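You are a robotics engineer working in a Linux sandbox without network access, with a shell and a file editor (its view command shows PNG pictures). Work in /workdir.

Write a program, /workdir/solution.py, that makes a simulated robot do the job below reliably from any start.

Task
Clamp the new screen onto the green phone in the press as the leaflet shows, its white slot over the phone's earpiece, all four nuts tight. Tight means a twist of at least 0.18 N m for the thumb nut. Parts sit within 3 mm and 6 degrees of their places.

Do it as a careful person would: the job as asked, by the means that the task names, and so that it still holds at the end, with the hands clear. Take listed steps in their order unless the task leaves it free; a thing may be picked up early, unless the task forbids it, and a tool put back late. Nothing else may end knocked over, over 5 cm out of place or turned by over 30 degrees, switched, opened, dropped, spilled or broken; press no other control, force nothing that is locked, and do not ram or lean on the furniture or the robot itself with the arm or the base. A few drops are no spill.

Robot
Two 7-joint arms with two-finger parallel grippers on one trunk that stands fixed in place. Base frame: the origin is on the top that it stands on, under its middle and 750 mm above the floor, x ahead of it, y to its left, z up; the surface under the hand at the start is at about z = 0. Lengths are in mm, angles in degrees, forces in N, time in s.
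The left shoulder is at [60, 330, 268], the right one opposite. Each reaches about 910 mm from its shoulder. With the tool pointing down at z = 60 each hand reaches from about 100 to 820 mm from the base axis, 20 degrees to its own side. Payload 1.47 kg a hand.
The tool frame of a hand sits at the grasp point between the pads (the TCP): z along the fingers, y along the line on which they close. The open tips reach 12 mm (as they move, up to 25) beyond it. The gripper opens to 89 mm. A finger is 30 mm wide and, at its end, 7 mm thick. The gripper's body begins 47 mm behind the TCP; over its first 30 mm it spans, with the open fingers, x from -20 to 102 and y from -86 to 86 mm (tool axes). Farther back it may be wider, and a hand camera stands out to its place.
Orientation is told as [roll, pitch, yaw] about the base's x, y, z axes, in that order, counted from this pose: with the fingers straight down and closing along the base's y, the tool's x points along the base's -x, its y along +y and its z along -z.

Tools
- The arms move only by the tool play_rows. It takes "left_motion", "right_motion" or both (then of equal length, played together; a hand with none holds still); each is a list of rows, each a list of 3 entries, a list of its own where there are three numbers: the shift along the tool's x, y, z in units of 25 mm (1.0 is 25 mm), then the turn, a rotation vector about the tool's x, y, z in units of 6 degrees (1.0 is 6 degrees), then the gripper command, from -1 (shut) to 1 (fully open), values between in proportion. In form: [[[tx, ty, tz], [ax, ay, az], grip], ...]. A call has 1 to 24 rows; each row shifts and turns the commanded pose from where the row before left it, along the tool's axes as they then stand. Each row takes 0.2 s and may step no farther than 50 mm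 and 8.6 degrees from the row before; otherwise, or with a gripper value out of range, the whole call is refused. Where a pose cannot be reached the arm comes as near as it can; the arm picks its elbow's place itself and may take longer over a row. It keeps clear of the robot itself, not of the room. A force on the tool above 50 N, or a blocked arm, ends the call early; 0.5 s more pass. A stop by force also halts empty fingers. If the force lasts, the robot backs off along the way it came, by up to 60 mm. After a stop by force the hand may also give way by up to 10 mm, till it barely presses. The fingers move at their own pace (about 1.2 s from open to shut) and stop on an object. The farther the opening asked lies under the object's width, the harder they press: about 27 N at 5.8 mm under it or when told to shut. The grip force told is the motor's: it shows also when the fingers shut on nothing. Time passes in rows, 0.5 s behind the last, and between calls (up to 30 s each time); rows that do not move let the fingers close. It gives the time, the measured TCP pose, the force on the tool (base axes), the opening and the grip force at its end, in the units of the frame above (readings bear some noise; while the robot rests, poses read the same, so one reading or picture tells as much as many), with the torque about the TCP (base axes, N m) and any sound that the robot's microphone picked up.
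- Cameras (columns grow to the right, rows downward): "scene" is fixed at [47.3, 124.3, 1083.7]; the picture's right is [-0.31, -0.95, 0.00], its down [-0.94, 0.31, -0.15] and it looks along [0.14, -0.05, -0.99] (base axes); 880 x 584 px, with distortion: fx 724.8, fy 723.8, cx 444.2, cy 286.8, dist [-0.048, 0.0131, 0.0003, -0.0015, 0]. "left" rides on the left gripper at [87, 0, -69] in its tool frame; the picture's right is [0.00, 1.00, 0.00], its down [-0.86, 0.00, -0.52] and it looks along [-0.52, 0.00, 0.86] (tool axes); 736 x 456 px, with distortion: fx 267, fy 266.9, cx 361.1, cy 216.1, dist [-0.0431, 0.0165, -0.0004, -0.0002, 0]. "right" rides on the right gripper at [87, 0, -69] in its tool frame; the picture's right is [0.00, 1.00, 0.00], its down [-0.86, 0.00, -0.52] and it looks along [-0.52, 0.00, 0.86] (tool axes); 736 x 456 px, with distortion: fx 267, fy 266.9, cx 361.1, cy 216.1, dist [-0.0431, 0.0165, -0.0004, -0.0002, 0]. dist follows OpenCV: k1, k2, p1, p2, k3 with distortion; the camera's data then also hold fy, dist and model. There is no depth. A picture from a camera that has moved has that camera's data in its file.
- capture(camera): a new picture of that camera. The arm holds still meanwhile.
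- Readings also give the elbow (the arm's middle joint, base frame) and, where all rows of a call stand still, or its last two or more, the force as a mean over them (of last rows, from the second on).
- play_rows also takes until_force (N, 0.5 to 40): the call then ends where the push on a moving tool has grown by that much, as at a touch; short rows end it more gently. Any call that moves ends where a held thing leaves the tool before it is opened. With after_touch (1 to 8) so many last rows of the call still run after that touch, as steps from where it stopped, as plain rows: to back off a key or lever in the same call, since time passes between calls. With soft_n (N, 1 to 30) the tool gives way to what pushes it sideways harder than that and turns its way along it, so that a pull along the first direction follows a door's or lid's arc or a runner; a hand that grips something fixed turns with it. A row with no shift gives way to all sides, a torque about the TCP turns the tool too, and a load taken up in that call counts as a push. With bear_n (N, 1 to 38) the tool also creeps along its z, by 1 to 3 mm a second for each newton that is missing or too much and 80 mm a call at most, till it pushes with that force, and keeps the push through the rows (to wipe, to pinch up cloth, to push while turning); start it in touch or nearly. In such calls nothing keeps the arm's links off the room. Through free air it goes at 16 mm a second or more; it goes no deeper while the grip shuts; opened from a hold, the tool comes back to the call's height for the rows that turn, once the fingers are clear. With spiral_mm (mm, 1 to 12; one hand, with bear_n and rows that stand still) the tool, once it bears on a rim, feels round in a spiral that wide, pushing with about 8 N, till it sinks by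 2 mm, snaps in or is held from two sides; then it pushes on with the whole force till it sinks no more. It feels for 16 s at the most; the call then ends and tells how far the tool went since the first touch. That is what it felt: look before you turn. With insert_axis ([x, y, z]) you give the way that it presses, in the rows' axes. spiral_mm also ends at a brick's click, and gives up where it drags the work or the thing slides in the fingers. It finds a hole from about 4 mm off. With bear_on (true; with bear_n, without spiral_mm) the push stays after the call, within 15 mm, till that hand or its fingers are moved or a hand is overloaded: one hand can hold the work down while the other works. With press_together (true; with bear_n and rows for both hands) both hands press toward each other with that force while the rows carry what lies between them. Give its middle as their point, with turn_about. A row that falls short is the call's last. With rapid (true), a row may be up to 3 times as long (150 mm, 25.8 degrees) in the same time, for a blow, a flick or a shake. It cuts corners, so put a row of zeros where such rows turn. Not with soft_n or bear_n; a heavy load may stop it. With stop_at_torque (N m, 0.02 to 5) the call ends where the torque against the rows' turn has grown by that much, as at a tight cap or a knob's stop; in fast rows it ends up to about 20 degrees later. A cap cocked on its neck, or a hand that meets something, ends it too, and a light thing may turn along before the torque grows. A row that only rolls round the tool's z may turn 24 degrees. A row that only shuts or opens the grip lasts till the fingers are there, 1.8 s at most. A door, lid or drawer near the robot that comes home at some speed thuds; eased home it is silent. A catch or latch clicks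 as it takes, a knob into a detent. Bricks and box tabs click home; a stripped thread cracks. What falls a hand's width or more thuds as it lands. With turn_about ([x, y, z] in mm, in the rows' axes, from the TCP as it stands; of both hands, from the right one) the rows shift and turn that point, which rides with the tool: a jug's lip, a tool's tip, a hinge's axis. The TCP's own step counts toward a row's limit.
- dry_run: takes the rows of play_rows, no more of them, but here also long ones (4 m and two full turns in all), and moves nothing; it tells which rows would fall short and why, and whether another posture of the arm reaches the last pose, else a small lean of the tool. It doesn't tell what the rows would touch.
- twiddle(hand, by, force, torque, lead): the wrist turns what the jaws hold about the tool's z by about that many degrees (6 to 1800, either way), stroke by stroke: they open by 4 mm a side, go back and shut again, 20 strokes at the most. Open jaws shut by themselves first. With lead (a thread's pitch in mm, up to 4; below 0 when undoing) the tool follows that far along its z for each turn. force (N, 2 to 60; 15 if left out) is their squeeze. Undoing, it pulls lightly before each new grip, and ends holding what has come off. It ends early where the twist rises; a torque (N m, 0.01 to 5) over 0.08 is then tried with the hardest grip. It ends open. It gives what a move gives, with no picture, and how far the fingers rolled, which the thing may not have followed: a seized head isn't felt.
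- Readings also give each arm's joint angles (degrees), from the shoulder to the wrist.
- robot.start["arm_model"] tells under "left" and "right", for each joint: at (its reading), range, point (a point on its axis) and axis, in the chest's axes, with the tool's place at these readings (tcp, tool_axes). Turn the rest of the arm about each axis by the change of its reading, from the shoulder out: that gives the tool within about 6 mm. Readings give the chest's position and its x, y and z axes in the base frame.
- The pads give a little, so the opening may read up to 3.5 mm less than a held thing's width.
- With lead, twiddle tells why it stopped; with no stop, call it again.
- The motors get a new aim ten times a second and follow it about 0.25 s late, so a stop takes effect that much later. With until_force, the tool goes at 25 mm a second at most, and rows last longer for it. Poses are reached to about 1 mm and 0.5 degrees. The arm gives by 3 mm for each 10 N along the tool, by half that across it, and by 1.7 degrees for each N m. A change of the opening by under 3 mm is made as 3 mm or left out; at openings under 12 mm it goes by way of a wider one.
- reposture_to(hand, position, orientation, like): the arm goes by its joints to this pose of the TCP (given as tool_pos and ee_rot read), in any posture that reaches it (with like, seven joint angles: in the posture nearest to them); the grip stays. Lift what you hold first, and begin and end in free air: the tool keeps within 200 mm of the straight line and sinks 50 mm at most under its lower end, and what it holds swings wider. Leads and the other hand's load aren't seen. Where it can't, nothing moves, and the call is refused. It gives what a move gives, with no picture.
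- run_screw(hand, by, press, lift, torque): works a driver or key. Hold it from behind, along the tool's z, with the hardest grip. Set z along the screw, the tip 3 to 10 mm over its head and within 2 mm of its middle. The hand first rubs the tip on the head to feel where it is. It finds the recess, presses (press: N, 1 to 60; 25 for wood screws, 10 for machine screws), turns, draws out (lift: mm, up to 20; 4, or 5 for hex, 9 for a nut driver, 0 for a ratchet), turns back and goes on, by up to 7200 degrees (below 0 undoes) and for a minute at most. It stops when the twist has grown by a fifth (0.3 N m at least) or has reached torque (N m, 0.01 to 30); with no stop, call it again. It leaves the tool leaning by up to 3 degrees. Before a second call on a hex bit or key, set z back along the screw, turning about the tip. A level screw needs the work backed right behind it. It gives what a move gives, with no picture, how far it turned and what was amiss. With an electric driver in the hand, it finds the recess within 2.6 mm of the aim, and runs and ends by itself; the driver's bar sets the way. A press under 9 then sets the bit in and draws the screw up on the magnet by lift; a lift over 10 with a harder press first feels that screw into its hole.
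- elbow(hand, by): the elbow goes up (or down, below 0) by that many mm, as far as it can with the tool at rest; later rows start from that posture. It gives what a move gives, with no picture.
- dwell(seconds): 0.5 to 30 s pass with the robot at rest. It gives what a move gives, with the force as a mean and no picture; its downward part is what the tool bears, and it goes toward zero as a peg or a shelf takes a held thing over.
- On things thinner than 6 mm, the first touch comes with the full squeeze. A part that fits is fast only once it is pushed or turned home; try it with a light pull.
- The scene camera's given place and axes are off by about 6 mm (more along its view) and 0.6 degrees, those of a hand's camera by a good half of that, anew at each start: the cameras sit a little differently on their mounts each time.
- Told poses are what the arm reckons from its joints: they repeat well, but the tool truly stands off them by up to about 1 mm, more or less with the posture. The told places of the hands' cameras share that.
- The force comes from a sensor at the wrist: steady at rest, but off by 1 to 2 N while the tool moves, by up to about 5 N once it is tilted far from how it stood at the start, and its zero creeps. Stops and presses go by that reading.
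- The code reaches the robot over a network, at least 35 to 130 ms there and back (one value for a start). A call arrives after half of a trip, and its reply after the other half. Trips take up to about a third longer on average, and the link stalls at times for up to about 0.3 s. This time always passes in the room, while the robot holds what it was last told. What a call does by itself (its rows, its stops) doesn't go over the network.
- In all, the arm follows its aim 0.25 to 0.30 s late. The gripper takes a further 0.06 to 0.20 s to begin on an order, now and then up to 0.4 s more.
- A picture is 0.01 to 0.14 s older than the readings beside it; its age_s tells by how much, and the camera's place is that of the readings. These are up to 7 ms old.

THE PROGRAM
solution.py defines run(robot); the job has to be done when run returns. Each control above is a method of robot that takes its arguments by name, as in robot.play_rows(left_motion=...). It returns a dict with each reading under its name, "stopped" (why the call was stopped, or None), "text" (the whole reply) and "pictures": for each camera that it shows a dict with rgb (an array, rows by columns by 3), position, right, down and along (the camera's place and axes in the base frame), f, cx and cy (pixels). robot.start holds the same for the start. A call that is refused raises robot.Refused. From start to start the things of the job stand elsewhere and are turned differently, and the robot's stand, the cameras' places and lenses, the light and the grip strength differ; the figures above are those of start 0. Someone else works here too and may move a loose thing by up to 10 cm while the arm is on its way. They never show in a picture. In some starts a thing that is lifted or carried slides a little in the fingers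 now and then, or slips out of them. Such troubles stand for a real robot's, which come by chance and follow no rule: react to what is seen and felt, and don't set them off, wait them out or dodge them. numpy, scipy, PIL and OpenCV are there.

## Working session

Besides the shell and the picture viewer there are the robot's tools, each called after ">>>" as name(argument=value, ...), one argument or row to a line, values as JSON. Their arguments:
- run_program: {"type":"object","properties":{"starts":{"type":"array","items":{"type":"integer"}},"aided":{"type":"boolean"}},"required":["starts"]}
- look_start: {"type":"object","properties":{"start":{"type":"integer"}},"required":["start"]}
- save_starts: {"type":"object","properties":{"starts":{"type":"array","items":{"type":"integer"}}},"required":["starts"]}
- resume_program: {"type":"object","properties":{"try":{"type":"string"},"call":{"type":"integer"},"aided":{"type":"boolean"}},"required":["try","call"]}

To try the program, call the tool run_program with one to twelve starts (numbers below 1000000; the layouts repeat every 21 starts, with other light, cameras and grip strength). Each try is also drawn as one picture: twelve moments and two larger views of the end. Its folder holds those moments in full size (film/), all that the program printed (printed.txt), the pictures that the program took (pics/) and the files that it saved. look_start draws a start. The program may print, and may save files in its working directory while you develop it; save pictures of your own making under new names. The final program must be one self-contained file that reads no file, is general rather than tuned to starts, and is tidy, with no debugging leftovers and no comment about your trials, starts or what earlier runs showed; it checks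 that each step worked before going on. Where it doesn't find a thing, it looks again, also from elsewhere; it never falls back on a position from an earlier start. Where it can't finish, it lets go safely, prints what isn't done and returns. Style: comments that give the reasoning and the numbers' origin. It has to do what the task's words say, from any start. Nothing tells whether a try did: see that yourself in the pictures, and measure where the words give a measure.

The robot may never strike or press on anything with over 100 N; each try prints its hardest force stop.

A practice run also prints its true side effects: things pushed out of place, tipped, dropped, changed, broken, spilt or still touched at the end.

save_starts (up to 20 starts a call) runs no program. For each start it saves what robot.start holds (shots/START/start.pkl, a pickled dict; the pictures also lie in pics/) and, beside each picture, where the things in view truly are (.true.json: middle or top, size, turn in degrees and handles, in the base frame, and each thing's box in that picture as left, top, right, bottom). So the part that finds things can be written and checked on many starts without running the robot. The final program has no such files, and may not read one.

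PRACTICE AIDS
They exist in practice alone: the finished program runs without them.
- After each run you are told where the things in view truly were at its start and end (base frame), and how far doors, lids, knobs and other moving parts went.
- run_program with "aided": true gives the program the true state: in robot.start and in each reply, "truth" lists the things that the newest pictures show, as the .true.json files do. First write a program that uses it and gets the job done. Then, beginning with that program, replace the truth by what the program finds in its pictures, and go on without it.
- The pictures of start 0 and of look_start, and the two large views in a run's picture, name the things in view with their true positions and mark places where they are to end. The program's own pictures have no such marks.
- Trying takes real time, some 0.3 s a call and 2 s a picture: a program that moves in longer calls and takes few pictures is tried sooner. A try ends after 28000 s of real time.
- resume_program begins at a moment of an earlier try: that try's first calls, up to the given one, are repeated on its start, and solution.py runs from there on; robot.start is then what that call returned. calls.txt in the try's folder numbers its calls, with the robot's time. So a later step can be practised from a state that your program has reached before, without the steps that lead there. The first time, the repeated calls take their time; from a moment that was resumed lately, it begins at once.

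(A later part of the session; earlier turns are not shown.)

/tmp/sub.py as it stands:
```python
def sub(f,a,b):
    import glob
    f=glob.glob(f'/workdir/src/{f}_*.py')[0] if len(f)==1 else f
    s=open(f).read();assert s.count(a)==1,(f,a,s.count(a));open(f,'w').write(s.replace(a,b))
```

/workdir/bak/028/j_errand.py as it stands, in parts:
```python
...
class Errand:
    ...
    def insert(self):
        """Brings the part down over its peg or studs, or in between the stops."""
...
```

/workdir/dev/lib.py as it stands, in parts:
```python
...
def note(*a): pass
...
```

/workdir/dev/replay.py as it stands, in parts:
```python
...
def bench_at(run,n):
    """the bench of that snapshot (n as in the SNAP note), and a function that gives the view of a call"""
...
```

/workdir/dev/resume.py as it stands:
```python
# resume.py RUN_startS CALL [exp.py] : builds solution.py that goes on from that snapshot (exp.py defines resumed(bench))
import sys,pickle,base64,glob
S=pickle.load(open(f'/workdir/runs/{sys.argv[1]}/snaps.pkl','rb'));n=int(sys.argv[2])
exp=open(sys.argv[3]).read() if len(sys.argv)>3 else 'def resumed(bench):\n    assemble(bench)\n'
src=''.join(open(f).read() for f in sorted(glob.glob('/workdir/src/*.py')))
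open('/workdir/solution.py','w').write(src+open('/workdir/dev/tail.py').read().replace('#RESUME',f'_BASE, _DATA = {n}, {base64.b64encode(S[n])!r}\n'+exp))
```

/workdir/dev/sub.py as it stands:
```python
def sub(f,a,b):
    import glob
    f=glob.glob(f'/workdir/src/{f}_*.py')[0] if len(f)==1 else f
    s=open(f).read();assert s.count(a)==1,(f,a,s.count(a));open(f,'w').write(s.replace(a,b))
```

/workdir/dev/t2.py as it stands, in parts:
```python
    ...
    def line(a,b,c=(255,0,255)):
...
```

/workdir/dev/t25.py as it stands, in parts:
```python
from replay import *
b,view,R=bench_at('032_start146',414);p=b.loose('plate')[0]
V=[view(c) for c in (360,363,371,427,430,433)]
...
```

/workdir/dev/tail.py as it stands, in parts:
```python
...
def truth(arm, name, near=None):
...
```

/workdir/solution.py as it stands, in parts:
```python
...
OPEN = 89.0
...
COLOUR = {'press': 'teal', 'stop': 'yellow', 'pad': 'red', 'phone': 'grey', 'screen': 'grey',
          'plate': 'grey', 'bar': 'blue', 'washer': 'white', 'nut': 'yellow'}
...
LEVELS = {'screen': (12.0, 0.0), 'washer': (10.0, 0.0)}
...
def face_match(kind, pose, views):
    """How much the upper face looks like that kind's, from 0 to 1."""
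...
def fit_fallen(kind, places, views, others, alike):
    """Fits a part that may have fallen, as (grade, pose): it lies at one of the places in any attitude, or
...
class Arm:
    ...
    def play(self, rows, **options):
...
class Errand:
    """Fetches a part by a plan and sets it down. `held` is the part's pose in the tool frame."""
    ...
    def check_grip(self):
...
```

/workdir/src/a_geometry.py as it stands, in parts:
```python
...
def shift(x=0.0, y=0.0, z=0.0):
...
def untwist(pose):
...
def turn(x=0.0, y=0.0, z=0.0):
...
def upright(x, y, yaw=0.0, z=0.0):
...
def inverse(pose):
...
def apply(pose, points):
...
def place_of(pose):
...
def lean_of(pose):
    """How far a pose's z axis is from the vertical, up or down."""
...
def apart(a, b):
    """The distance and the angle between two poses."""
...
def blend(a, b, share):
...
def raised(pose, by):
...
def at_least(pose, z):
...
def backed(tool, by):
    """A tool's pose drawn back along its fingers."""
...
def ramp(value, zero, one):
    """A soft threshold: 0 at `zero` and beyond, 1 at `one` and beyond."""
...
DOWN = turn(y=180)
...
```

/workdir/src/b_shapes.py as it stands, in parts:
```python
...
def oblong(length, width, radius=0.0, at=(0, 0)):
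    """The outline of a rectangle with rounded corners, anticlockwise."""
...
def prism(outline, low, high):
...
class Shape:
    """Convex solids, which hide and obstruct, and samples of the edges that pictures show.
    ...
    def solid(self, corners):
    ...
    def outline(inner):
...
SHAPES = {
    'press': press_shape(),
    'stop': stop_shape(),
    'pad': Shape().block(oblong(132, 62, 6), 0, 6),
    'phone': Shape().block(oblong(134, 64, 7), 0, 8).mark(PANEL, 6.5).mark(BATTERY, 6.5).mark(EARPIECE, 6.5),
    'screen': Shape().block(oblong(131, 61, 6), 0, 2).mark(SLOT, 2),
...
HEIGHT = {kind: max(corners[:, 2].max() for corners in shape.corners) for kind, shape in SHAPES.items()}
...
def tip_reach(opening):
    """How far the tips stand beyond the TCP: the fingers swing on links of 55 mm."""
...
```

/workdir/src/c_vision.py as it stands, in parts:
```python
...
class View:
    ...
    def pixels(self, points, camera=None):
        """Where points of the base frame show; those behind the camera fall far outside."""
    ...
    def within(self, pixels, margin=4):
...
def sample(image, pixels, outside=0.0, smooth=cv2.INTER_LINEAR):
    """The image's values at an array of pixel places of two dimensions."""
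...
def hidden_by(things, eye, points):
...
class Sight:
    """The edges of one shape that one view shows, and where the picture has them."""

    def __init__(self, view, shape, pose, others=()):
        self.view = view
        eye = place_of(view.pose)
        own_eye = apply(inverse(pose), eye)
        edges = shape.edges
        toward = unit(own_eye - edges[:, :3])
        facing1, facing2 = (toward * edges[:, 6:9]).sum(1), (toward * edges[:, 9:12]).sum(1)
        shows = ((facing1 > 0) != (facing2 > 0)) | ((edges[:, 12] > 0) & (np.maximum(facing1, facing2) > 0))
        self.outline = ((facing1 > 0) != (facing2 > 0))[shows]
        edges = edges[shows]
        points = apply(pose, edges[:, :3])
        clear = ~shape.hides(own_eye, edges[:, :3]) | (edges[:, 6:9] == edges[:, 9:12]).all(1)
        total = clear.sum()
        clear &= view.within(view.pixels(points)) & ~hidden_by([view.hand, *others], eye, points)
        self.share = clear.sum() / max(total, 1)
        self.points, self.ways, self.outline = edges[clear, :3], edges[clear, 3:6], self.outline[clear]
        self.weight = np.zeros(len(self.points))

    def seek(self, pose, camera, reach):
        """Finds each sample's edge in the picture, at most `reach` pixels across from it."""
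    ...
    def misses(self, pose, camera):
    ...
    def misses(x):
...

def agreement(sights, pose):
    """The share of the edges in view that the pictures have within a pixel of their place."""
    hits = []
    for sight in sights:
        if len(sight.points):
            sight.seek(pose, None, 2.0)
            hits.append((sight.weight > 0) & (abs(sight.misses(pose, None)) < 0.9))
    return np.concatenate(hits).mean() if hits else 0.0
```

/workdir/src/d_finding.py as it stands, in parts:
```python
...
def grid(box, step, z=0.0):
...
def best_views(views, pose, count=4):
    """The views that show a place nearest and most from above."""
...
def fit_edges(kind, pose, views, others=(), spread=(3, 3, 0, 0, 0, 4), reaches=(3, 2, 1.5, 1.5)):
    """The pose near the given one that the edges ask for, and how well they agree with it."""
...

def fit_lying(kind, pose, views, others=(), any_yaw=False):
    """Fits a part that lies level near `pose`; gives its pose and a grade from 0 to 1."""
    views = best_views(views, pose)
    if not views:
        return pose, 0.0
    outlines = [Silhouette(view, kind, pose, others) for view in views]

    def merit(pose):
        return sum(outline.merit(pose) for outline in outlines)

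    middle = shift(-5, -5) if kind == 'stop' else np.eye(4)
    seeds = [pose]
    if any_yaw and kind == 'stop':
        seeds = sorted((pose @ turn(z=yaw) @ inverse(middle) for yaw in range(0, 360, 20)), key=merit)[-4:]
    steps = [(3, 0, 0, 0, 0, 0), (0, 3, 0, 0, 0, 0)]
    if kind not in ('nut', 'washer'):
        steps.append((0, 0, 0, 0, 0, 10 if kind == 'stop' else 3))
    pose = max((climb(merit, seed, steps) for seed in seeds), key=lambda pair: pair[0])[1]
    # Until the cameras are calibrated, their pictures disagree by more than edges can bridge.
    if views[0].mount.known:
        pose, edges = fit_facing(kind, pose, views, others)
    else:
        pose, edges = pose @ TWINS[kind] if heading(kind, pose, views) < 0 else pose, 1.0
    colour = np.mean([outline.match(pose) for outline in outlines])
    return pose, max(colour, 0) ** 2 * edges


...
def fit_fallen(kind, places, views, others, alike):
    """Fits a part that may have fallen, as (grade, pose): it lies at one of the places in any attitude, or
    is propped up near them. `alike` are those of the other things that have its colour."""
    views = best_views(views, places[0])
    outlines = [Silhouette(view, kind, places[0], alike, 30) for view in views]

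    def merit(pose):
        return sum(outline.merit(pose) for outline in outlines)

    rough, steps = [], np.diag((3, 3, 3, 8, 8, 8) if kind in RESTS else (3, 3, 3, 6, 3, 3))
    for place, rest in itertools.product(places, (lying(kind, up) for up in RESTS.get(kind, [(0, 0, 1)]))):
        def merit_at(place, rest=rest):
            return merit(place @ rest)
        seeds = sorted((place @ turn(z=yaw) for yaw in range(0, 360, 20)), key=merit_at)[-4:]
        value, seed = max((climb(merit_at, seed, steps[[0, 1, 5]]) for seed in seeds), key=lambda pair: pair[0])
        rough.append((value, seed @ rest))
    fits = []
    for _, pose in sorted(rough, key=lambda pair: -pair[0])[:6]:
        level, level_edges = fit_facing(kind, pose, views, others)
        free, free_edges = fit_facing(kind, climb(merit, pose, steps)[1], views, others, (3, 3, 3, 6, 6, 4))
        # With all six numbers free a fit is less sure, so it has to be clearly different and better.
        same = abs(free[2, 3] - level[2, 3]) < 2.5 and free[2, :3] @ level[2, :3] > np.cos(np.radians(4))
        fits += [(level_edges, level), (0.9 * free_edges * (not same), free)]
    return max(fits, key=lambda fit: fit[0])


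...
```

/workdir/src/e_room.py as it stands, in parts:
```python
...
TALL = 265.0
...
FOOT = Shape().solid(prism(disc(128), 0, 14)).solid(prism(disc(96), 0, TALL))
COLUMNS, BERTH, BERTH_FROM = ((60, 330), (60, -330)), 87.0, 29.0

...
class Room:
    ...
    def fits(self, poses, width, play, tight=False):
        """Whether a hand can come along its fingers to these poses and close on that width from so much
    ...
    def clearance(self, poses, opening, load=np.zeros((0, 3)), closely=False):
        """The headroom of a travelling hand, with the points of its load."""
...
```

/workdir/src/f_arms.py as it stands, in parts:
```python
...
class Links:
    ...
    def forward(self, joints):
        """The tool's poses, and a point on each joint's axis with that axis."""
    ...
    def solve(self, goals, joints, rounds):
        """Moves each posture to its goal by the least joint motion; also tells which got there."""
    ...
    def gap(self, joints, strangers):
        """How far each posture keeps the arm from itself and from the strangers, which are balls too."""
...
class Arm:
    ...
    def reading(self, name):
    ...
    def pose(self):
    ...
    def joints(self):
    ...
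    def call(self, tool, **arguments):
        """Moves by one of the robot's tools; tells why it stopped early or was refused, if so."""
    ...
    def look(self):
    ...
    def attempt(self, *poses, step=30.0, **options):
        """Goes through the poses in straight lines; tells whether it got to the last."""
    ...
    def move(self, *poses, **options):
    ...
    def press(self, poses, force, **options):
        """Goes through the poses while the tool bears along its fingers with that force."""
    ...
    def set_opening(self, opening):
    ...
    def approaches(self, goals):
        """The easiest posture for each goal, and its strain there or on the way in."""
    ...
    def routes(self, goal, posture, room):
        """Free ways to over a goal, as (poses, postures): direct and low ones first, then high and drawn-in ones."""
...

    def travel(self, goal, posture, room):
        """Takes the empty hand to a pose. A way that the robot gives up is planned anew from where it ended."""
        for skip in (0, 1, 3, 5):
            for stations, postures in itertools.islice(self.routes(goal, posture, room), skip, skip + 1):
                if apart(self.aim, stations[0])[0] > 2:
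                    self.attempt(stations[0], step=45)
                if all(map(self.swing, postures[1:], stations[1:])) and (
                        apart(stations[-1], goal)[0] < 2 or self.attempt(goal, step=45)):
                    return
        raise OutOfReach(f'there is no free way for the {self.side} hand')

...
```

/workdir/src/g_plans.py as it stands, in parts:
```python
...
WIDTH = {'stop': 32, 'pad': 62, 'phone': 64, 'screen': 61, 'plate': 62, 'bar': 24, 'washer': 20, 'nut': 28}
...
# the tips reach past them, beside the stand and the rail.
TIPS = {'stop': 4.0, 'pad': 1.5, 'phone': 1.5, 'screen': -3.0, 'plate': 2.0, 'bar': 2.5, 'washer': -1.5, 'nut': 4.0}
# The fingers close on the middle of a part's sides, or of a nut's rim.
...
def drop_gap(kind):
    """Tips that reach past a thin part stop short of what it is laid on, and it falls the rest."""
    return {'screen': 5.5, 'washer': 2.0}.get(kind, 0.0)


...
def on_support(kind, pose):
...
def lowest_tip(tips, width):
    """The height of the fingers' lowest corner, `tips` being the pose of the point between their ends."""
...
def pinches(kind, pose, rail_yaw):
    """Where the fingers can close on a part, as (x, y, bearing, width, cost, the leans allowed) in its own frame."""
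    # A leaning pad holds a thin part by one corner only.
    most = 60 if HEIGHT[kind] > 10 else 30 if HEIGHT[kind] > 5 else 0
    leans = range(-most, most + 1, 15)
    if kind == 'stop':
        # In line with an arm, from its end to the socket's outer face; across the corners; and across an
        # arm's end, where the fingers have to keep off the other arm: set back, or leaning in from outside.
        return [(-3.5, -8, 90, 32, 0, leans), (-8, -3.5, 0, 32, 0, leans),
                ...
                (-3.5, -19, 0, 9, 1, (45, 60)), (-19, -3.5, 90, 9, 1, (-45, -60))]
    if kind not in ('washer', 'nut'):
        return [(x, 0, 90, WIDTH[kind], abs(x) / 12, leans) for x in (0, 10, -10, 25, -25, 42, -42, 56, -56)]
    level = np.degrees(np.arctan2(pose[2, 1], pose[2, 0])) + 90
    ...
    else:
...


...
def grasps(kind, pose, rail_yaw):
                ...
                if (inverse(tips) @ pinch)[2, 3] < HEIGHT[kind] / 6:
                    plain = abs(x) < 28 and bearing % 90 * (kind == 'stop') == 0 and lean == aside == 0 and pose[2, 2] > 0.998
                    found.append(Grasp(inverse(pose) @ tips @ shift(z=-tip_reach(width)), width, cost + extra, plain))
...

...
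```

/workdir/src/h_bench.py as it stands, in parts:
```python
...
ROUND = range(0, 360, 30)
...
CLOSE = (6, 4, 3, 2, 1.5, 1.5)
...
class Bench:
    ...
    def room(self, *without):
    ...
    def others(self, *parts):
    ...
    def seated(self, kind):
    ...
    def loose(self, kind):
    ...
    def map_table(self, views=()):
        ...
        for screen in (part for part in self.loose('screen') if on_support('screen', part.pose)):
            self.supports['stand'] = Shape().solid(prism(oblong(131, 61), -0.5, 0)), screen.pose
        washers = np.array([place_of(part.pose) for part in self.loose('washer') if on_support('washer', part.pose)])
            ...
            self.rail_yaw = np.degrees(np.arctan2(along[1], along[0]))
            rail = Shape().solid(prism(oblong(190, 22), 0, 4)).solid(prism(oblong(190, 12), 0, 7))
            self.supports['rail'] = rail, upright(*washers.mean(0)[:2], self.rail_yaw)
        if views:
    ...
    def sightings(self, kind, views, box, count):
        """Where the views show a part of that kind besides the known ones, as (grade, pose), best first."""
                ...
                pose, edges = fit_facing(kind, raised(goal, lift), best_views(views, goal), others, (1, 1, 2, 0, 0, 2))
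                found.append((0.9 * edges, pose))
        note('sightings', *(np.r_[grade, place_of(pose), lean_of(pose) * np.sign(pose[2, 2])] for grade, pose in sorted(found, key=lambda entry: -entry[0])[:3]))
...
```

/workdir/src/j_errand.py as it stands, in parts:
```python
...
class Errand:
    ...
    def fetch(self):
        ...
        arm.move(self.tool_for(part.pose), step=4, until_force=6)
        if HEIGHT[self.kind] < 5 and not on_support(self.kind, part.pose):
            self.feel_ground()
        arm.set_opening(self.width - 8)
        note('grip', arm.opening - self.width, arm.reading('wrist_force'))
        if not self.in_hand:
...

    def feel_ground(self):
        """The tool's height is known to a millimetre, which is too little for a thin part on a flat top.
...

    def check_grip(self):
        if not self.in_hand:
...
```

```bash
cd /workdir/dev; export OMP_NUM_THREADS=1; cat > t29.py <<'E'
from replay import *
b,view,R=bench_at('033_start165',590)
for nut in b.seated('nut'):
    grips = np.array([upright(0, 0, yaw, TIPS['nut'] + 1.5) @ DOWN @ shift(z=-tip_reach(WIDTH['nut'])) for yaw in ROUND])
    tools=nut.pose@grips;room=b.room(nut)
    print(nut.seat,place_of(nut.pose),nut.fast,room.fits(tools,28,6,tight=True)*1)
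    for a in b.arms: print('  ',a.side,a.approaches(tools)[1])
nut=b.seated('nut')[3]
a=b.arms[1];print(a.joints,place_of(a.aim))
nut={n.seat:n for n in b.seated('nut')}[3];tools=nut.pose@grips;P,S=a.approaches(tools)
for t,p in zip(tools,P): print(len(list(a.routes(backed(t,40),p,b.room()))),b.room().clearance(backed(t,40)[None],40),end=' ')
print(b.room().clearance(a.aim[None],a.opening),a.opening)
E
python3 t29.py
```

```text
1 [250.26 340.08  55.36] True [1 1 1 1 1 1 1 1 1 1 1 1]
   right [0.46 0.3  0.39 2.24 1.3  1.1  0.93 0.69 0.47 0.3  0.19 0.69]
   left [6.19 6.8  6.8  6.8  6.19 6.8  6.8  6.81 6.52 6.8  6.8  5.56]
2 [346.68 337.27  54.02] False [1 1 1 1 1 1 1 1 1 1 1 1]
   right [inf inf inf inf inf inf inf inf inf inf inf inf]
   left [0.24 0.22 0.22 0.22 0.22 0.22 0.22 0.23 0.22 0.22 0.22 1.58]
3 [349.36 417.14  55.6 ] False [1 1 1 1 1 1 1 1 1 1 1 1]
   right [inf inf inf inf inf inf inf inf inf inf inf inf]
   left [0.09 0.09 0.09 0.09 0.09 0.09 0.09 0.09 0.09 0.27 0.74 0.09]
0 [253.33 421.32  54.  ] False [1 1 1 1 1 1 1 1 1 1 1 1]
   right [inf inf inf inf inf inf inf inf inf inf inf inf]
   left [1.77 2.01 2.37 2.83 1.77 2.02  inf  inf 3.25 2.75  inf  inf]
[-52.8  -5.1  -1.9 104.1   0.1  80.9  -0.1] [319.96 699.96 339.75]
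9 [30.39] 9 [30.39] 9 [30.39] 9 [30.39] 9 [30.39] 9 [30.39] 9 [30.39] 9 [30.39] 9 [30.39] 9 [30.39] 9 [30.39] 9 [30.39] [315.29] 38.9
```

```bash
cd /workdir/dev; export OMP_NUM_THREADS=1; cat > t29.py <<'E'
from replay import *
b,view,R=bench_at('033_start165',590)
a=b.arms[0];print(a.joints,place_of(a.aim),a.links.gap(a.joints[None],a.strangers),a.parked);room=b.room();goal,posture=a.rest,a.rest_posture[0];self=a
for first, last, drawn_in in ((110, 110, 0), (170, 110, 0), (170, 170, 0), (110, 110, 1), (170, 170, 1),(240, 240, 1), (TALL + 75, TALL + 75, 0), (TALL + 75, 110, 1), (110, TALL + 75, 1)):
    start, end = at_least(self.aim, first), at_least(goal, last)
    stations = [start, self.drawn_in(start), self.drawn_in(end), end] if drawn_in else [start, end]
    seeds = np.repeat([self.joints, posture], len(stations) // 2, 0)
    postures, reached = self.links.solve(np.array(stations), seeds, 20)
    way = np.concatenate([np.linspace(a, b, 30) for a, b in zip(postures, postures[1:])])
    spare = np.minimum(np.sin(np.linspace(0, np.pi, len(way))) * 5, 1)
    print(first,drawn_in,reached,(self.links.gap(way, self.strangers) -( 15 * spare - 15))[:12].round(),(room.clearance(self.links.forward(way)[0], self.opening) - 30 * spare).min())
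E
python3 t29.py; cd ..; python3 dev/calls.py 033_start165 580 590 | cut -c1-150
```

```text
[  57.4   59.8   37.8   50.4  -33.    78.2 -148.9] [251.46 339.88 125.64] [24.11] False
110 0 [ True  True] [ 39.  73. 109. 150. 190. 228. 230. 229. 229. 228. 227. 226.] -71.95891614081302
170 0 [ True  True] [ 42.  71.  95. 131. 169. 209. 231. 231. 230. 230. 229. 228.] -45.80238277462638
170 0 [ True  True] [ 42.  71.  95. 131. 169. 209. 231. 231. 230. 230. 229. 228.] -45.80238277462638
110 1 [ True  True  True  True] [ 39.  25.  12.  -2. -14. -24. -30. -34. -38. -40. -38. -33.] 26.555698907289013
170 1 [ True  True  True  True] [ 42.  24.   9.  -4. -19. -32. -42. -47. -49. -48. -45. -44.] 26.555698907289013
240 1 [False  True  True  True] [ 11.  -9. -25. -37. -46. -51. -52. -48. -50. -48. -44. -37.] 26.53870000449757
340.0 0 [False  True] [ -6.  19.  50.  90. 133. 176. 214. 226. 228. 229. 230. 231.] 31.435866591938805
340.0 1 [False  True  True  True] [ -6. -18. -25. -35. -43. -49. -50. -48. -46. -42. -36. -27.] 26.53870000449757
110 1 [ True  True  True  True] [ 39.  25.  12.  -2. -14. -24. -30. -34. -38. -40. -38. -33.] 26.555698907289013
580 reposture_to l {'position': [320.6, 700.1, 340.6], 'orientation': [0.1, -0.0, -125.0], 'like': [-54.9, -5.2, -0.0, 104.4, -0.0, 80.8, 0.1]} t 1522
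581 play_rows r {'right_motion': 1} t 1524.1 [319.6, -700.1, 341.4] [-0.1, 0.0, 125.3] w 40.9 0.0 F [-0.2, -0.2, 0.8] 
582 reposture_to r {'position': [255.5, -608.1, 341.5], 'orientation': [-0.1, -0.0, 125.2], 'like': [-52.1, -26.8, -2.2, 124.0, -0.9, 82.9, 0.9]} t 15
583 reposture_to r {'position': [398.0, -344.6, 343.5], 'orientation': [0.1, 0.3, -148.2], 'like': [-10.0, -27.3, 5.7, 124.0, 2.7, 83.0, -36.9]} t 152
584 reposture_to r {'position': [277.8, -70.3, 341.2], 'orientation': [-0.0, 0.1, -61.8], 'like': [33.5, -27.7, 12.6, 124.1, 5.9, 83.1, -74.2]} t 1529
585 reposture_to r {'position': [248.7, 339.2, 127.5], 'orientation': [-0.0, 0.1, -61.8], 'like': [66.1, 55.9, 17.1, 51.2, -14.6, 74.7, -38.2]} t 1532
586 capture {'camera': 'right'} 
587 play_rows r {'right_motion': 9, 'until_force': 6} t 1535.5 [250.5, 340.9, 87.2] [0.0, 0.1, -62.3] w 40.9 0.1 F [-0.2, -0.1, 0.9] 
588 twiddle r {'by': 1800, 'lead': 1.25, 'torque': 0.25} t 1555.2 [251.0, 340.1, 86.9] [-0.2, -0.2, 55.2] w 41.9 0.1 F [-0.5, -0.1, 1.0] the twist at 
589 play_rows r {'right_motion': 1} t 1556.5 [251.0, 340.1, 86.9] [-0.2, -0.1, 55.2] w 38.9 0.0 F [-0.4, -0.3, 1.0] 
590 play_rows r {'right_motion': 2} t 1557.6 [250.4, 339.2, 126.8] [-0.2, -0.1, 55.2] w 38.9 0.1 F [0.0, -0.5, 0.6] 
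```

```bash
cd /workdir; cat > dev/e_scr.py <<'E'
def resumed(bench):
    arm=bench.arms[1];part=bench.loose('screen')[0];room=bench.room()
    def tr(): return [(t['centre'][2],t.get('tilt')) for t in arm.readings.get('truth',[]) if t['name']=='new screen']
    for lean,force,under in ((0,4,8),(0,10,8),(0,10,2),(15,6,8),(30,6,8),(45,6,8),(-30,6,8),(8,6,8)):
        def tool():
            t=part.pose@turn(z=YAW)@DOWN@turn(y=lean)@shift(np.sign(lean)*-15*-1 if 0 else 0,0,0)
            c=shift(-np.sign(lean)*15*SG)
            return part.pose@turn(z=YAW)@DOWN@turn(y=lean)@c@shift(z=-tip_reach(61))
        SG=1;YAW=0
        if lowest_tip(tool()@shift(z=tip_reach(61)),61)<-1: SG=-1
        best=[]
        for YAW in (0,180):
            p,s=arm.approaches(np.array([tool()]));best.append((s[0],YAW,p[0]))
        s,YAW,p=min(best,key=lambda b:b[0])
        if s==np.inf: note('skip',lean);continue
        arm.set_opening(73);arm.travel(backed(tool(),75),p,room)
        part.pose,a=fit_edges('screen',part.pose,[arm.look()],(),(5,5,0,0,0,4),(20,14,9,*CLOSE))
        arm.move(raised(tool(),20));part.pose,a=fit_edges('screen',part.pose,[arm.look()],(),(2,2,0,0,0,3),CLOSE)
        arm.set_opening(65);arm.move(raised(tool(),2),step=5,until_force=6)
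        arm.press([arm.aim]*8,force);z0=untwist(inverse(tool())@arm.pose)[2];f0=arm.reading('wrist_force')[2]
        arm.asked=61-under;arm.press([arm.aim]*5,force)
        note('CLOSED',lean,force,under,a,z0,f0,untwist(inverse(tool())@arm.pose)[2],arm.reading('wrist_force')[2],arm.opening)
        up=raised(tool(),14);out=[]
        for goal in (up,shift(-40)@up,up,up):
            arm.attempt(goal,step=10);out.append((arm.opening,tr()))
        arm.call('dwell',seconds=5);out.append((arm.opening,tr()))
        note('   ',*out)
        arm.attempt(raised(tool(),-1),step=2,until_force=4);arm.set_opening(73);arm.attempt(backed(tool(),75))
E
grep "SNAP" runs/033_start148/notes.txt | awk '$1>220 && $1<240'; python3 dev/resume.py 033_start148 231 dev/e_scr.py
```

```text
223 SNAP 223
231 SNAP 231
```

>>> resume_program(
  try="033_start148",
  call=231,
  aided=true,
)

```text
start 148: the program ran to its end; ended at 579 s after 144 calls; force stops 0; side effects: none; picture: runs/034_start148/film.png
truly, at the start (base frame, mm): press base middle [345.0, 363.0, 32.0], turned 140.0 degrees; corner stop middle [435.0, 65.0, 10.0], turned -86.0 degrees; corner stop middle [303.0, 169.0, 10.0], turned -65.0 degrees; corner stop middle [181.0, 451.0, 10.0], turned 180.0 degrees; corner stop middle [174.0, 385.0, 10.0], turned -38.0 degrees; silicone pad middle [462.0, 165.0, 3.0], turned -88.0 degrees; screenless phone middle [159.0, 569.0, 4.0], turned -176.0 degrees; new screen middle [354.0, 580.0, 13.0], turned -90.0 degrees; press plate middle [440.0, 581.0, 5.0], turned -111.0 degrees; clamp bar middle [337.0, 225.0, 6.0], turned -90.0 degrees; clamp bar middle [68.0, 203.0, 6.0], turned -108.0 degrees; thick washer middle [242.0, 103.0, 12.0],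 turned -90.0 degrees; thick washer middle [306.0, 103.0, 12.0], turned -92.0 degrees; thick washer middle [342.0, 103.0, 12.0], turned -90.0 degrees; thick washer middle [392.0, 103.0, 12.0], turned -90.0 degrees; thumb nut middle [82.0, 62.0, 8.0], turned 100.0 degrees
truly, at the end (base frame, mm): press base middle [345.0, 363.0, 32.0], turned 140.0 degrees; corner stop middle [418.0, 345.0, 24.0], turned -40.0 degrees; corner stop middle [376.0, 295.0, 24.0], turned -130.0 degrees; corner stop middle [272.0, 381.0, 24.0], turned 141.0 degrees; corner stop middle [314.0, 431.0, 24.0], turned 48.0 degrees; silicone pad middle [345.0, 363.0, 17.0], turned -40.0 degrees; screenless phone middle [345.0, 363.0, 24.0], turned 140.0 degrees; new screen middle [234.0, 566.0, 1.0], turned -91.0 degrees; press plate middle [440.0, 581.0, 5.0], turned -111.0 degrees; clamp bar middle [337.0, 225.0, 6.0], turned -90.0 degrees; clamp bar middle [68.0, 203.0, 6.0], turned -108.0 degrees; thick washer middle [242.0, 103.0, 12.0], turned -90.0 degrees; thick washer middle [306.0, 103.0, 12.0], turned -92.0 degrees; thick washer middle [342.0, 103.0, 12.0], turned -90.0 degrees; thick washer middle [392.0, 103.0, 12.0], turned -90.0 degrees; thumb nut middle [82.0, 62.0, 8.0], turned 100.0 degrees
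```

```bash
cd /workdir; cut -c1-200 runs/034_start148/notes.txt
```

```text
241 STOP play_rows 5 (left hand): the held thing left the tool; the commanded pose is now the measured one
241 CLOSED 0 4 8 0.78 2.3 3.4 -3.1 0.90 50
246     [53 [[1.0 0]]] [53 [[1.0 0]]] [53 [[1.0 0]]] [53 [[1.0 0]]] [53 [[1.0 0]]]
259 CLOSED 0 10 8 0.56 1.5 5.4 0.26 13.0 61
264     [61 [[11.0 0]]] [61 [[16.0 1]]] [61 [[16.0 0]]] [61 [[16.0 0]]] [53 [[1.0 0]]]
265 STOP play_rows 1 (left hand): the held thing left the tool; the commanded pose is now the measured one
277 CLOSED 0 10 2 0.60 4.1 9.9 1.1 11.3 61
282     [61 [[12.0 0]]] [61 [[16.0 1]]] [61 [[16.0 0]]] [61 [[16.0 0]]] [61 [[16.0 0]]]
295 CLOSED 15 6 8 0.79 2.2 5.2 0.64 5.0 61
300     [61 [[13.0 0]]] [61 [[15.0 0]]] [61 [[16.0 0]]] [61 [[15.0 0]]] [61 [[15.0 0]]]
313 CLOSED 30 6 8 0.93 3.0 8.0 1.7 7.9 61
318     [61 [[13.0 1]]] [61 [[14.0 1]]] [61 [[15.0 1]]] [61 [[16.0 0]]] [61 [[16.0 0]]]
331 CLOSED 45 6 8 0.98 5.0 4.6 4.2 8.1 61
336     [61 [[14.0 0]]] [61 [[15.0 0]]] [61 [[16.0 0]]] [61 [[16.0 0]]] [61 [[16.0 0]]]
349 CLOSED -30 6 8 0.83 2.9 4.8 1.8 4.6 61
354     [61 [[14.0 1]]] [61 [[16.0 0]]] [61 [[16.0 0]]] [61 [[16.0 0]]] [61 [[16.0 0]]]
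367 CLOSED 8 6 8 0.73 1.7 3.2 0.45 7.0 61
372     [61 [[13.0 1]]] [61 [[14.0 1]]] [61 [[15.0 0]]] [61 [[15.0 0]]] [61 [[15.0 0]]]
cpu 1
```

```bash
cd /workdir/dev; export OMP_NUM_THREADS=1; cat > t30.py <<'E'
from replay import *
b,view,R=bench_at('033_start148',231);P=b.supports['stand'][1]
caps=[i for i in range(222,245) if R.log[i-1][0]=='capture'];ims=[]
for c in caps:
    v=view(c)
    if v.within(v.pixels(place_of(P)),60):
        o=oblong(131,61);pts=np.concatenate([np.linspace(a,bb,20) for a,bb in zip(o,np.roll(o,-1,0))])
        G=apply(P,grid((-80,80,-50,50),.25).reshape(-1,3)).reshape(640,400,3)
        im=sample(v.rgb,v.pixels(G));im=np.ascontiguousarray(im)
        for x in range(-80,80,10): cv2.line(im,(0,(x+80)*4),(8,(x+80)*4),(255,255,255));
        for y in range(-50,50,10): cv2.line(im,((y+50)*4,0),((y+50)*4,8),(255,255,255))
        ims.append(im)
cv2.imwrite('/tmp/v.png',np.hstack(ims[:3])[...,::-1])
E
python3 t30.py
```

```text
(no output)
```

View /tmp/v.png

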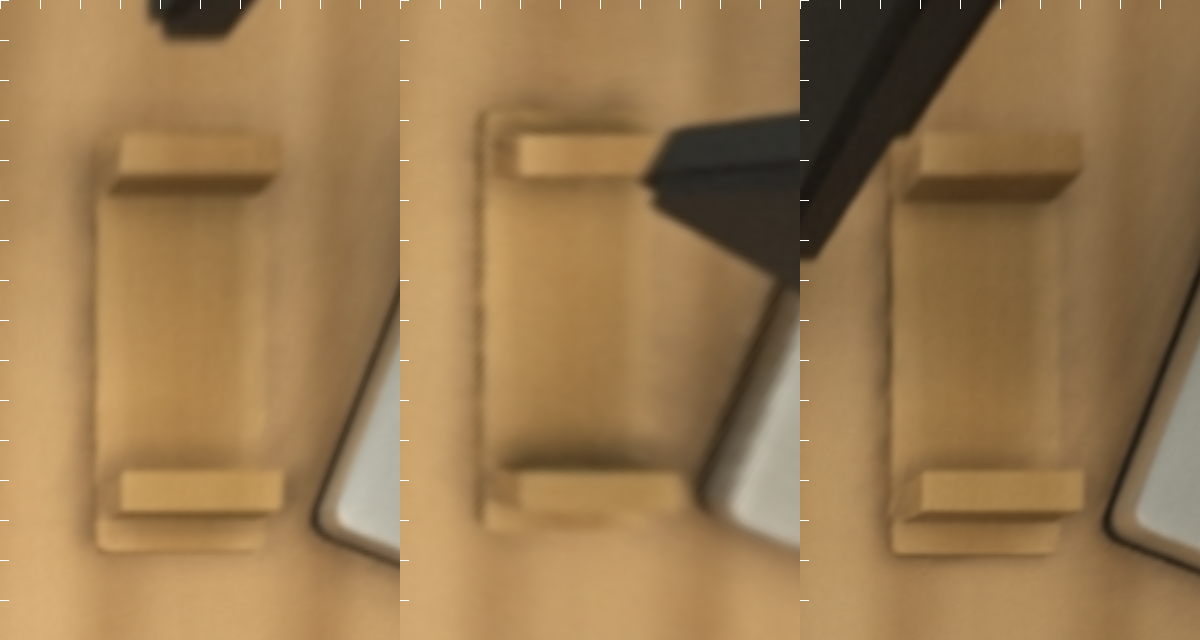

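```bash
cd /workdir; python3 - <<'E'
import sys;sys.path.insert(0,'dev')
from sub import sub
# stand and rail
sub('e','''COLUMNS, BERTH''','''# The screen's stand is a foot with two ribs, and the washers' rail a strip on a foot, of which only
# the part counts that the fingers could meet.
STAND = functools.reduce(Shape.solid, (prism(oblong(106, 46), 0, 4), *(prism(oblong(10, 40, at=(x, 0)), 0, 12) for x in (42, -42))), Shape())
RAIL = Shape().solid(prism(oblong(190, 22), 0, 4)).solid(prism(oblong(190, 12), 0, 7))
COLUMNS, BERTH''')
sub('h',"self.supports['stand'] = Shape().solid(prism(oblong(131, 61), -0.5, 0)), screen.pose","self.supports.setdefault('stand', (STAND, raised(screen.pose, -screen.pose[2, 3])))")
sub('h','''            rail = Shape().solid(prism(oblong(190, 22), 0, 4)).solid(prism(oblong(190, 12), 0, 7))
            self.supports['rail'] = rail, ''','''            self.supports['rail'] = RAIL, ''')
sub('g',"'screen': -3.0,","'screen': -2.7,")
sub('g',"{'screen': 5.5, 'washer': 2.0}","{'screen': 5.0, 'washer': 2.0}")
sub('g','''    if kind not in ('washer', 'nut'):
''','''    if kind == 'screen' and not on_support(kind, pose):
        # The pads end 1.5 mm short of the tips. On a flat top only a corner of them gets down to the
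        # screen's edge, as the tips are rounded there; and a corner holds it only at its middle.
        return [(0, 0, 90, WIDTH[kind], -1, (30, -30)), (0, 0, 90, WIDTH[kind], 1, (15, -15, 45, -45)),
                *((x, 0, 90, WIDTH[kind], 5 * (lean_of(pose) < 3), (0,)) for x in (0, 25, -25))]
    if kind not in ('washer', 'nut'):
''')
sub('g',"plain = abs(x) < 28 and bearing % 90 * (kind == 'stop') == 0 and lean == aside == 0 and pose[2, 2] > 0.998",
"""square = lean == aside == 0 or kind == 'screen'
                    plain = square and abs(x) < 28 and bearing % 90 * (kind == 'stop') == 0 and pose[2, 2] > 0.998""")
sub('j','''        if HEIGHT[self.kind] < 5 and not on_support(self.kind, part.pose):
            self.feel_ground()
        arm.set_opening(self.width - 8)
''','''        if HEIGHT[self.kind] < 5 and not on_support(self.kind, part.pose) and lean_of(part.pose) < 3:
            self.pinch_up()
        else:
            arm.set_opening(self.width - 8)
''')
s=open('src/j_errand.py').read();a=s.index('    def feel_ground');b=s.index('    def check_grip')
s=s[:a]+'''    def pinch_up(self):
        """The tool's height is known to a millimetre, which is too little for a thin part on a flat top.
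        So the tips bear on the top while they close."""
        arm = self.arm
        arm.set_opening(self.width + 4)
        arm.press([arm.aim] * 8, 6)
        arm.asked = self.width - 8
        arm.press([arm.aim] * 5, 6)

'''+s[b:]
open('src/j_errand.py','w').write(s)
# retreat
sub('f','''    def travel(self, goal, posture, room):
        """Takes the empty hand to a pose. A way that the robot gives up is planned anew from where it ended."""
        for skip in (0, 1, 3, 5):
            for stations, postures in itertools.islice(self.routes(goal, posture, room), skip, skip + 1):
                if apart(self.aim, stations[0])[0] > 2:
                    self.attempt(stations[0], step=45)
                if all(map(self.swing, postures[1:], stations[1:])) and (
                        apart(stations[-1], goal)[0] < 2 or self.attempt(goal, step=45)):
                    return
        raise''','''    def draw_in(self, room):
        """Gets out of a cramped posture along straight lines, on which the robot itself keeps its arms apart."""
        inside = self.drawn_in(self.aim)
        for start in (at_least(self.aim, height) for height in (110, 170, 240, TALL + 75)):
            if (room.clearance(np.array([blend(start, inside, k / 40) for k in range(41)]), self.opening) > 10).all():
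                return self.attempt(start, inside, step=45)
        return False

    def travel(self, goal, posture, room):
        """Takes the empty hand to a pose. A way that the robot gives up is planned anew from where it ended."""
        for skip in (0, 0, 2):
            for stations, postures in itertools.islice(self.routes(goal, posture, room), skip, skip + 1):
                if apart(self.aim, stations[0])[0] > 2:
                    self.attempt(stations[0], step=45)
                if all(map(self.swing, postures[1:], stations[1:])) and (
                        apart(stations[-1], goal)[0] < 2 or self.attempt(goal, step=45)):
                    return
            self.draw_in(room)
        raise''')
# evidence
sub('c','''        self.outline = ((facing1 > 0) != (facing2 > 0))[shows]
''','')
sub('c','''        self.points, self.ways, self.outline = edges[clear, :3], edges[clear, 3:6], self.outline[clear]
        self.weight = np.zeros(len(self.points))
''','''        if behind:
            clear &= hidden_by([behind], eye, points)
        self.points, self.ways = edges[clear, :3], edges[clear, 3:6]
        self.weight = np.zeros(len(self.points))
''')
sub('c','''    """The edges of one shape that one view shows, and where the picture has them."""

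    def __init__(self, view, shape, pose, others=()):''','''    """The edges of one shape that one view shows, and where the picture has them. With `behind`,
    only those that this thing would hide if it were there."""

    def __init__(self, view, shape, pose, others=(), behind=None):''')
sub('c','''def agreement(sights, pose):
    """The share of the edges in view that the pictures have within a pixel of their place."""
    hits = []
    for sight in sights:
        if len(sight.points):
            sight.seek(pose, None, 2.0)
            hits.append((sight.weight > 0) & (abs(sight.misses(pose, None)) < 0.9))
    return np.concatenate(hits).mean() if hits else 0.0''','''def hits(sights, pose):
    """For each sample of the edges in view, whether the picture has it within a pixel of its place."""
    found = []
    for sight in sights:
        if len(sight.points):
            sight.seek(pose, None, 2.0)
            found.extend((sight.weight > 0) & (abs(sight.misses(pose, None)) < 0.9))
    return found


def agreement(sights, pose):
    return np.mean(hits(sights, pose) or 0.0)''')
sub('d','''def fit_lying(''','''def credit(kind, pose, views, others):
    """How far a fit's agreement is to be believed, from 0 to 1. Not at all if the part would be all but
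    hidden, or if edges show that it would hide: the bare phone, for one, has the screen's outline."""
    shown = max((Sight(view, SHAPES[kind], pose, others).share for view in views), default=0)
    through = [hit for k, (shape, place) in enumerate(others) if apart(place, pose)[0] < 200 for hit in hits(
        [Sight(view, shape, place, others[:k] + others[k + 1:], (SHAPES[kind], pose)) for view in views], place)]
    note('credit', shown, sum(through), len(through))
    return ramp(shown, 0.2, 0.45) * ramp(sum(through) / (len(through) + 20), 0.55, 0.3)


def fit_lying(''')
sub('d',"    return max(fits, key=lambda fit: fit[0])\n","""    return max(((edges * credit(kind, pose, views, others), pose) for edges, pose in sorted(fits, key=lambda fit: -fit[0])[:4]),
               key=lambda fit: fit[0])
""")
sub('h',"found.append((0.9 * edges, pose))","found.append((0.9 * edges * credit(kind, pose, best_views(views, goal), others), pose))")
E
grep -n "outline" src/c_vision.py; cd dev; cat > t31.py <<'E'
from replay import *
def note(*a):
    if a[0]=='credit': LOG.append(a[1:])
import lib;lib.note=note;LOG=[]
for run,snap,caps in (('033_start165',247,None),('033_start148',265,None),('033_start150',282,None)):
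    b,view,R=bench_at(run,snap);caps=[i for i in range(snap+1,snap+10) if R.log[i-1][0]=='capture'][:3];V=[view(i) for i in caps]
    c=np.mean([place_of(v.tool) for v in V],0);LOG.clear()
    for g,p in b.sightings('screen',V,np.repeat(c[:2],2)+(-170,170,-170,170),5)[:3]: print(run,round(g,2),place_of(p))
    print(np.array(LOG)[-5:].round(2).tolist())
# true ones
for kind,snap,c in (('screen',None,422),):
    b,view,R=bench_at('032_start146',414);v=view(c);s=b.seated('screen')[0];LOG.clear();print(credit('screen',s.pose,[v],b.others(s)),LOG)
E
python3 t31.py
```

```text
033_start165 0.53 [265.37 378.83  12.  ]
033_start165 0.4 [333.65 373.56  12.  ]
033_start165 0.25 [ 75.41 347.11  12.  ]
[[1.0, 0.0, 0.0], [1.0, 0.0, 0.0], [1.0, 0.0, 0.0], [1.0, 0.0, 0.0], [0.0, 258.0, 258.0]]
033_start148 0.97 [220.76 561.59   0.  ]
033_start148 0.49 [299.35 407.77  12.  ]
033_start148 0.31 [374.32 383.8   14.  ]
[[0.0, 0.0, 0.0], [0.12, 9.0, 19.0], [0.25, 0.0, 0.0], [0.37, 26.0, 59.0], [0.51, 124.0, 126.0]]
033_start150 0.77 [225.26 556.43   0.  ]
033_start150 0.42 [289.61 374.54  12.  ]
033_start150 0.13 [359.26 371.54   0.  ]
[[0.0, 0.0, 0.0], [0.24, 2.0, 6.0], [0.12, 23.0, 43.0], [0.49, 55.0, 90.0], [0.83, 251.0, 258.0]]
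1.0 [(np.float64(0.7272727272727273), np.int64(10), 81)]
```

```bash
cd /workdir; python3 - <<'E'
import sys;sys.path.insert(0,'dev')
from sub import sub
sub('d','''    note('credit', shown, sum(through), len(through))
    return ramp(shown, 0.2, 0.45) * ramp(sum(through) / (len(through) + 20), 0.55, 0.3)
''','''    face = face_match(kind, pose, views) if COLOUR[kind] == 'grey' else 1
    return ramp(shown, 0.2, 0.45) * ramp(sum(through) / (len(through) + 20), 0.55, 0.3) * ramp(face, 0.1, 0.4)
''')
sub('d','''hidden, or if edges show that it would hide: the bare phone, for one, has the screen's outline."""''','''hidden, if its face looks wrong, or if edges show that it would hide: the bare phone has the screen's outline."""''')
sub('h','''                levels = {*np.percentile(tops[near], (10, 50, 90), method='nearest').round(1), *LEVELS.get(kind, ())}
                found.append(fit_fallen(kind, [upright(x, y, 0, level) for level in sorted(levels)], views, others, alike))
''','''                levels = np.percentile(tops[near], (10, 50, 90), method='nearest').round(1)
                levels = {*levels, *(level for level in LEVELS.get(kind, ()) if level > levels[0])}
                found.append(fit_fallen(kind, [upright(x, y, 0, level) for level in sorted(levels)], views, others, alike))
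''')
E
cd dev; python3 t31.py | grep -v "^\["; cat >> tail.py <<'E'

# ---- fault injection: INJECT = {kind: chance that a part's first carry drops it}
INJECT = {}
#INJECT
if INJECT:
    _carry, _rng, _dropped = Errand.carry, [None], collections.Counter()
    def _faulty(self):
        if _rng[0] is None: _rng[0] = np.random.default_rng(int(abs(self.part.pose[0, 3] * 1e6 + self.arm.readings['time_s'] * 1e3)) % 2**31)
        if _rng[0].random() < INJECT.get(self.kind, 0) and _dropped[id(self.part)] < INJECT.get('most', 1):
            _dropped[id(self.part)] += 1
            arm = self.arm; rows = arm.rows(self.way, 30.0, 8.0); k = int(_rng[0].integers(1, len(rows) + 1))
            rows = rows[:k + 3] + [[[0, 0, 0], [0, 0, 0], 0]] * 2
            for j, row in enumerate(rows): row[2] = 2 * (self.width + 3 if j >= k - 1 else arm.asked) / OPEN - 1
            arm.play(rows); arm.aim = arm.pose; arm.play(arm.rows([arm.aim], 1, 1))
            note('DROP', self.kind, k, len(rows), place_of(arm.pose), truth(arm, self.kind, place_of(arm.pose)))
            self.check_grip()
        _carry(self)
    Errand.carry = _faulty
E
cat > build.sh <<'E'
#!/bin/bash
# build.sh dev [inject-dict] -> with logging; build.sh -> final (note() lines removed)
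cd /workdir
if [ "$1" = dev ]; then cat src/*.py dev/tail.py | sed "s/^#INJECT/INJECT = dict($2)/" > solution.py
else cat src/*.py | grep -v '^ *note(' > solution.py; fi
python3 -m py_compile solution.py && wc -l solution.py
E
cd ..; dev/build.sh dev; cd dev; python3 t11.py 1 12 18 2>&1 | tail -12 | cut -c1-250
```

```text
033_start165 0.42 [263.86 375.83   5.49]
033_start165 0.12 [333.65 373.56  12.  ]
033_start165 0.0 [ 75.63 347.    12.  ]
033_start148 0.97 [220.76 561.59   0.  ]
033_start148 0.12 [374.32 383.8   14.  ]
033_start148 0.01 [343.29 409.74  15.29]
033_start150 0.77 [225.26 556.43   0.  ]
033_start150 0.2 [289.61 374.54  12.  ]
033_start150 0.06 [357.92 377.96  14.  ]
1.0 []
2432 solution.py
22:rl*l*llllll NOWAYbar[68 203]r  R:bar[68 204]r c5.3 L45 q1 lllllll*l*l t20
33: SWEEP[0 0 0 3] lll* D:stop[190 -12]r c6.2 L0 q-1 l*llllllll D:washer[242 -297]l c5.6 L0 q3 lll* D:nut[328 -248]l c5.8 L0 q4  t118
18:*r*r R:stop[201 329]r c4.2 L15 q4 l*llllll*lllr*llrl R:nut[43 74]r c4.9 L45 q-6 l t27
```

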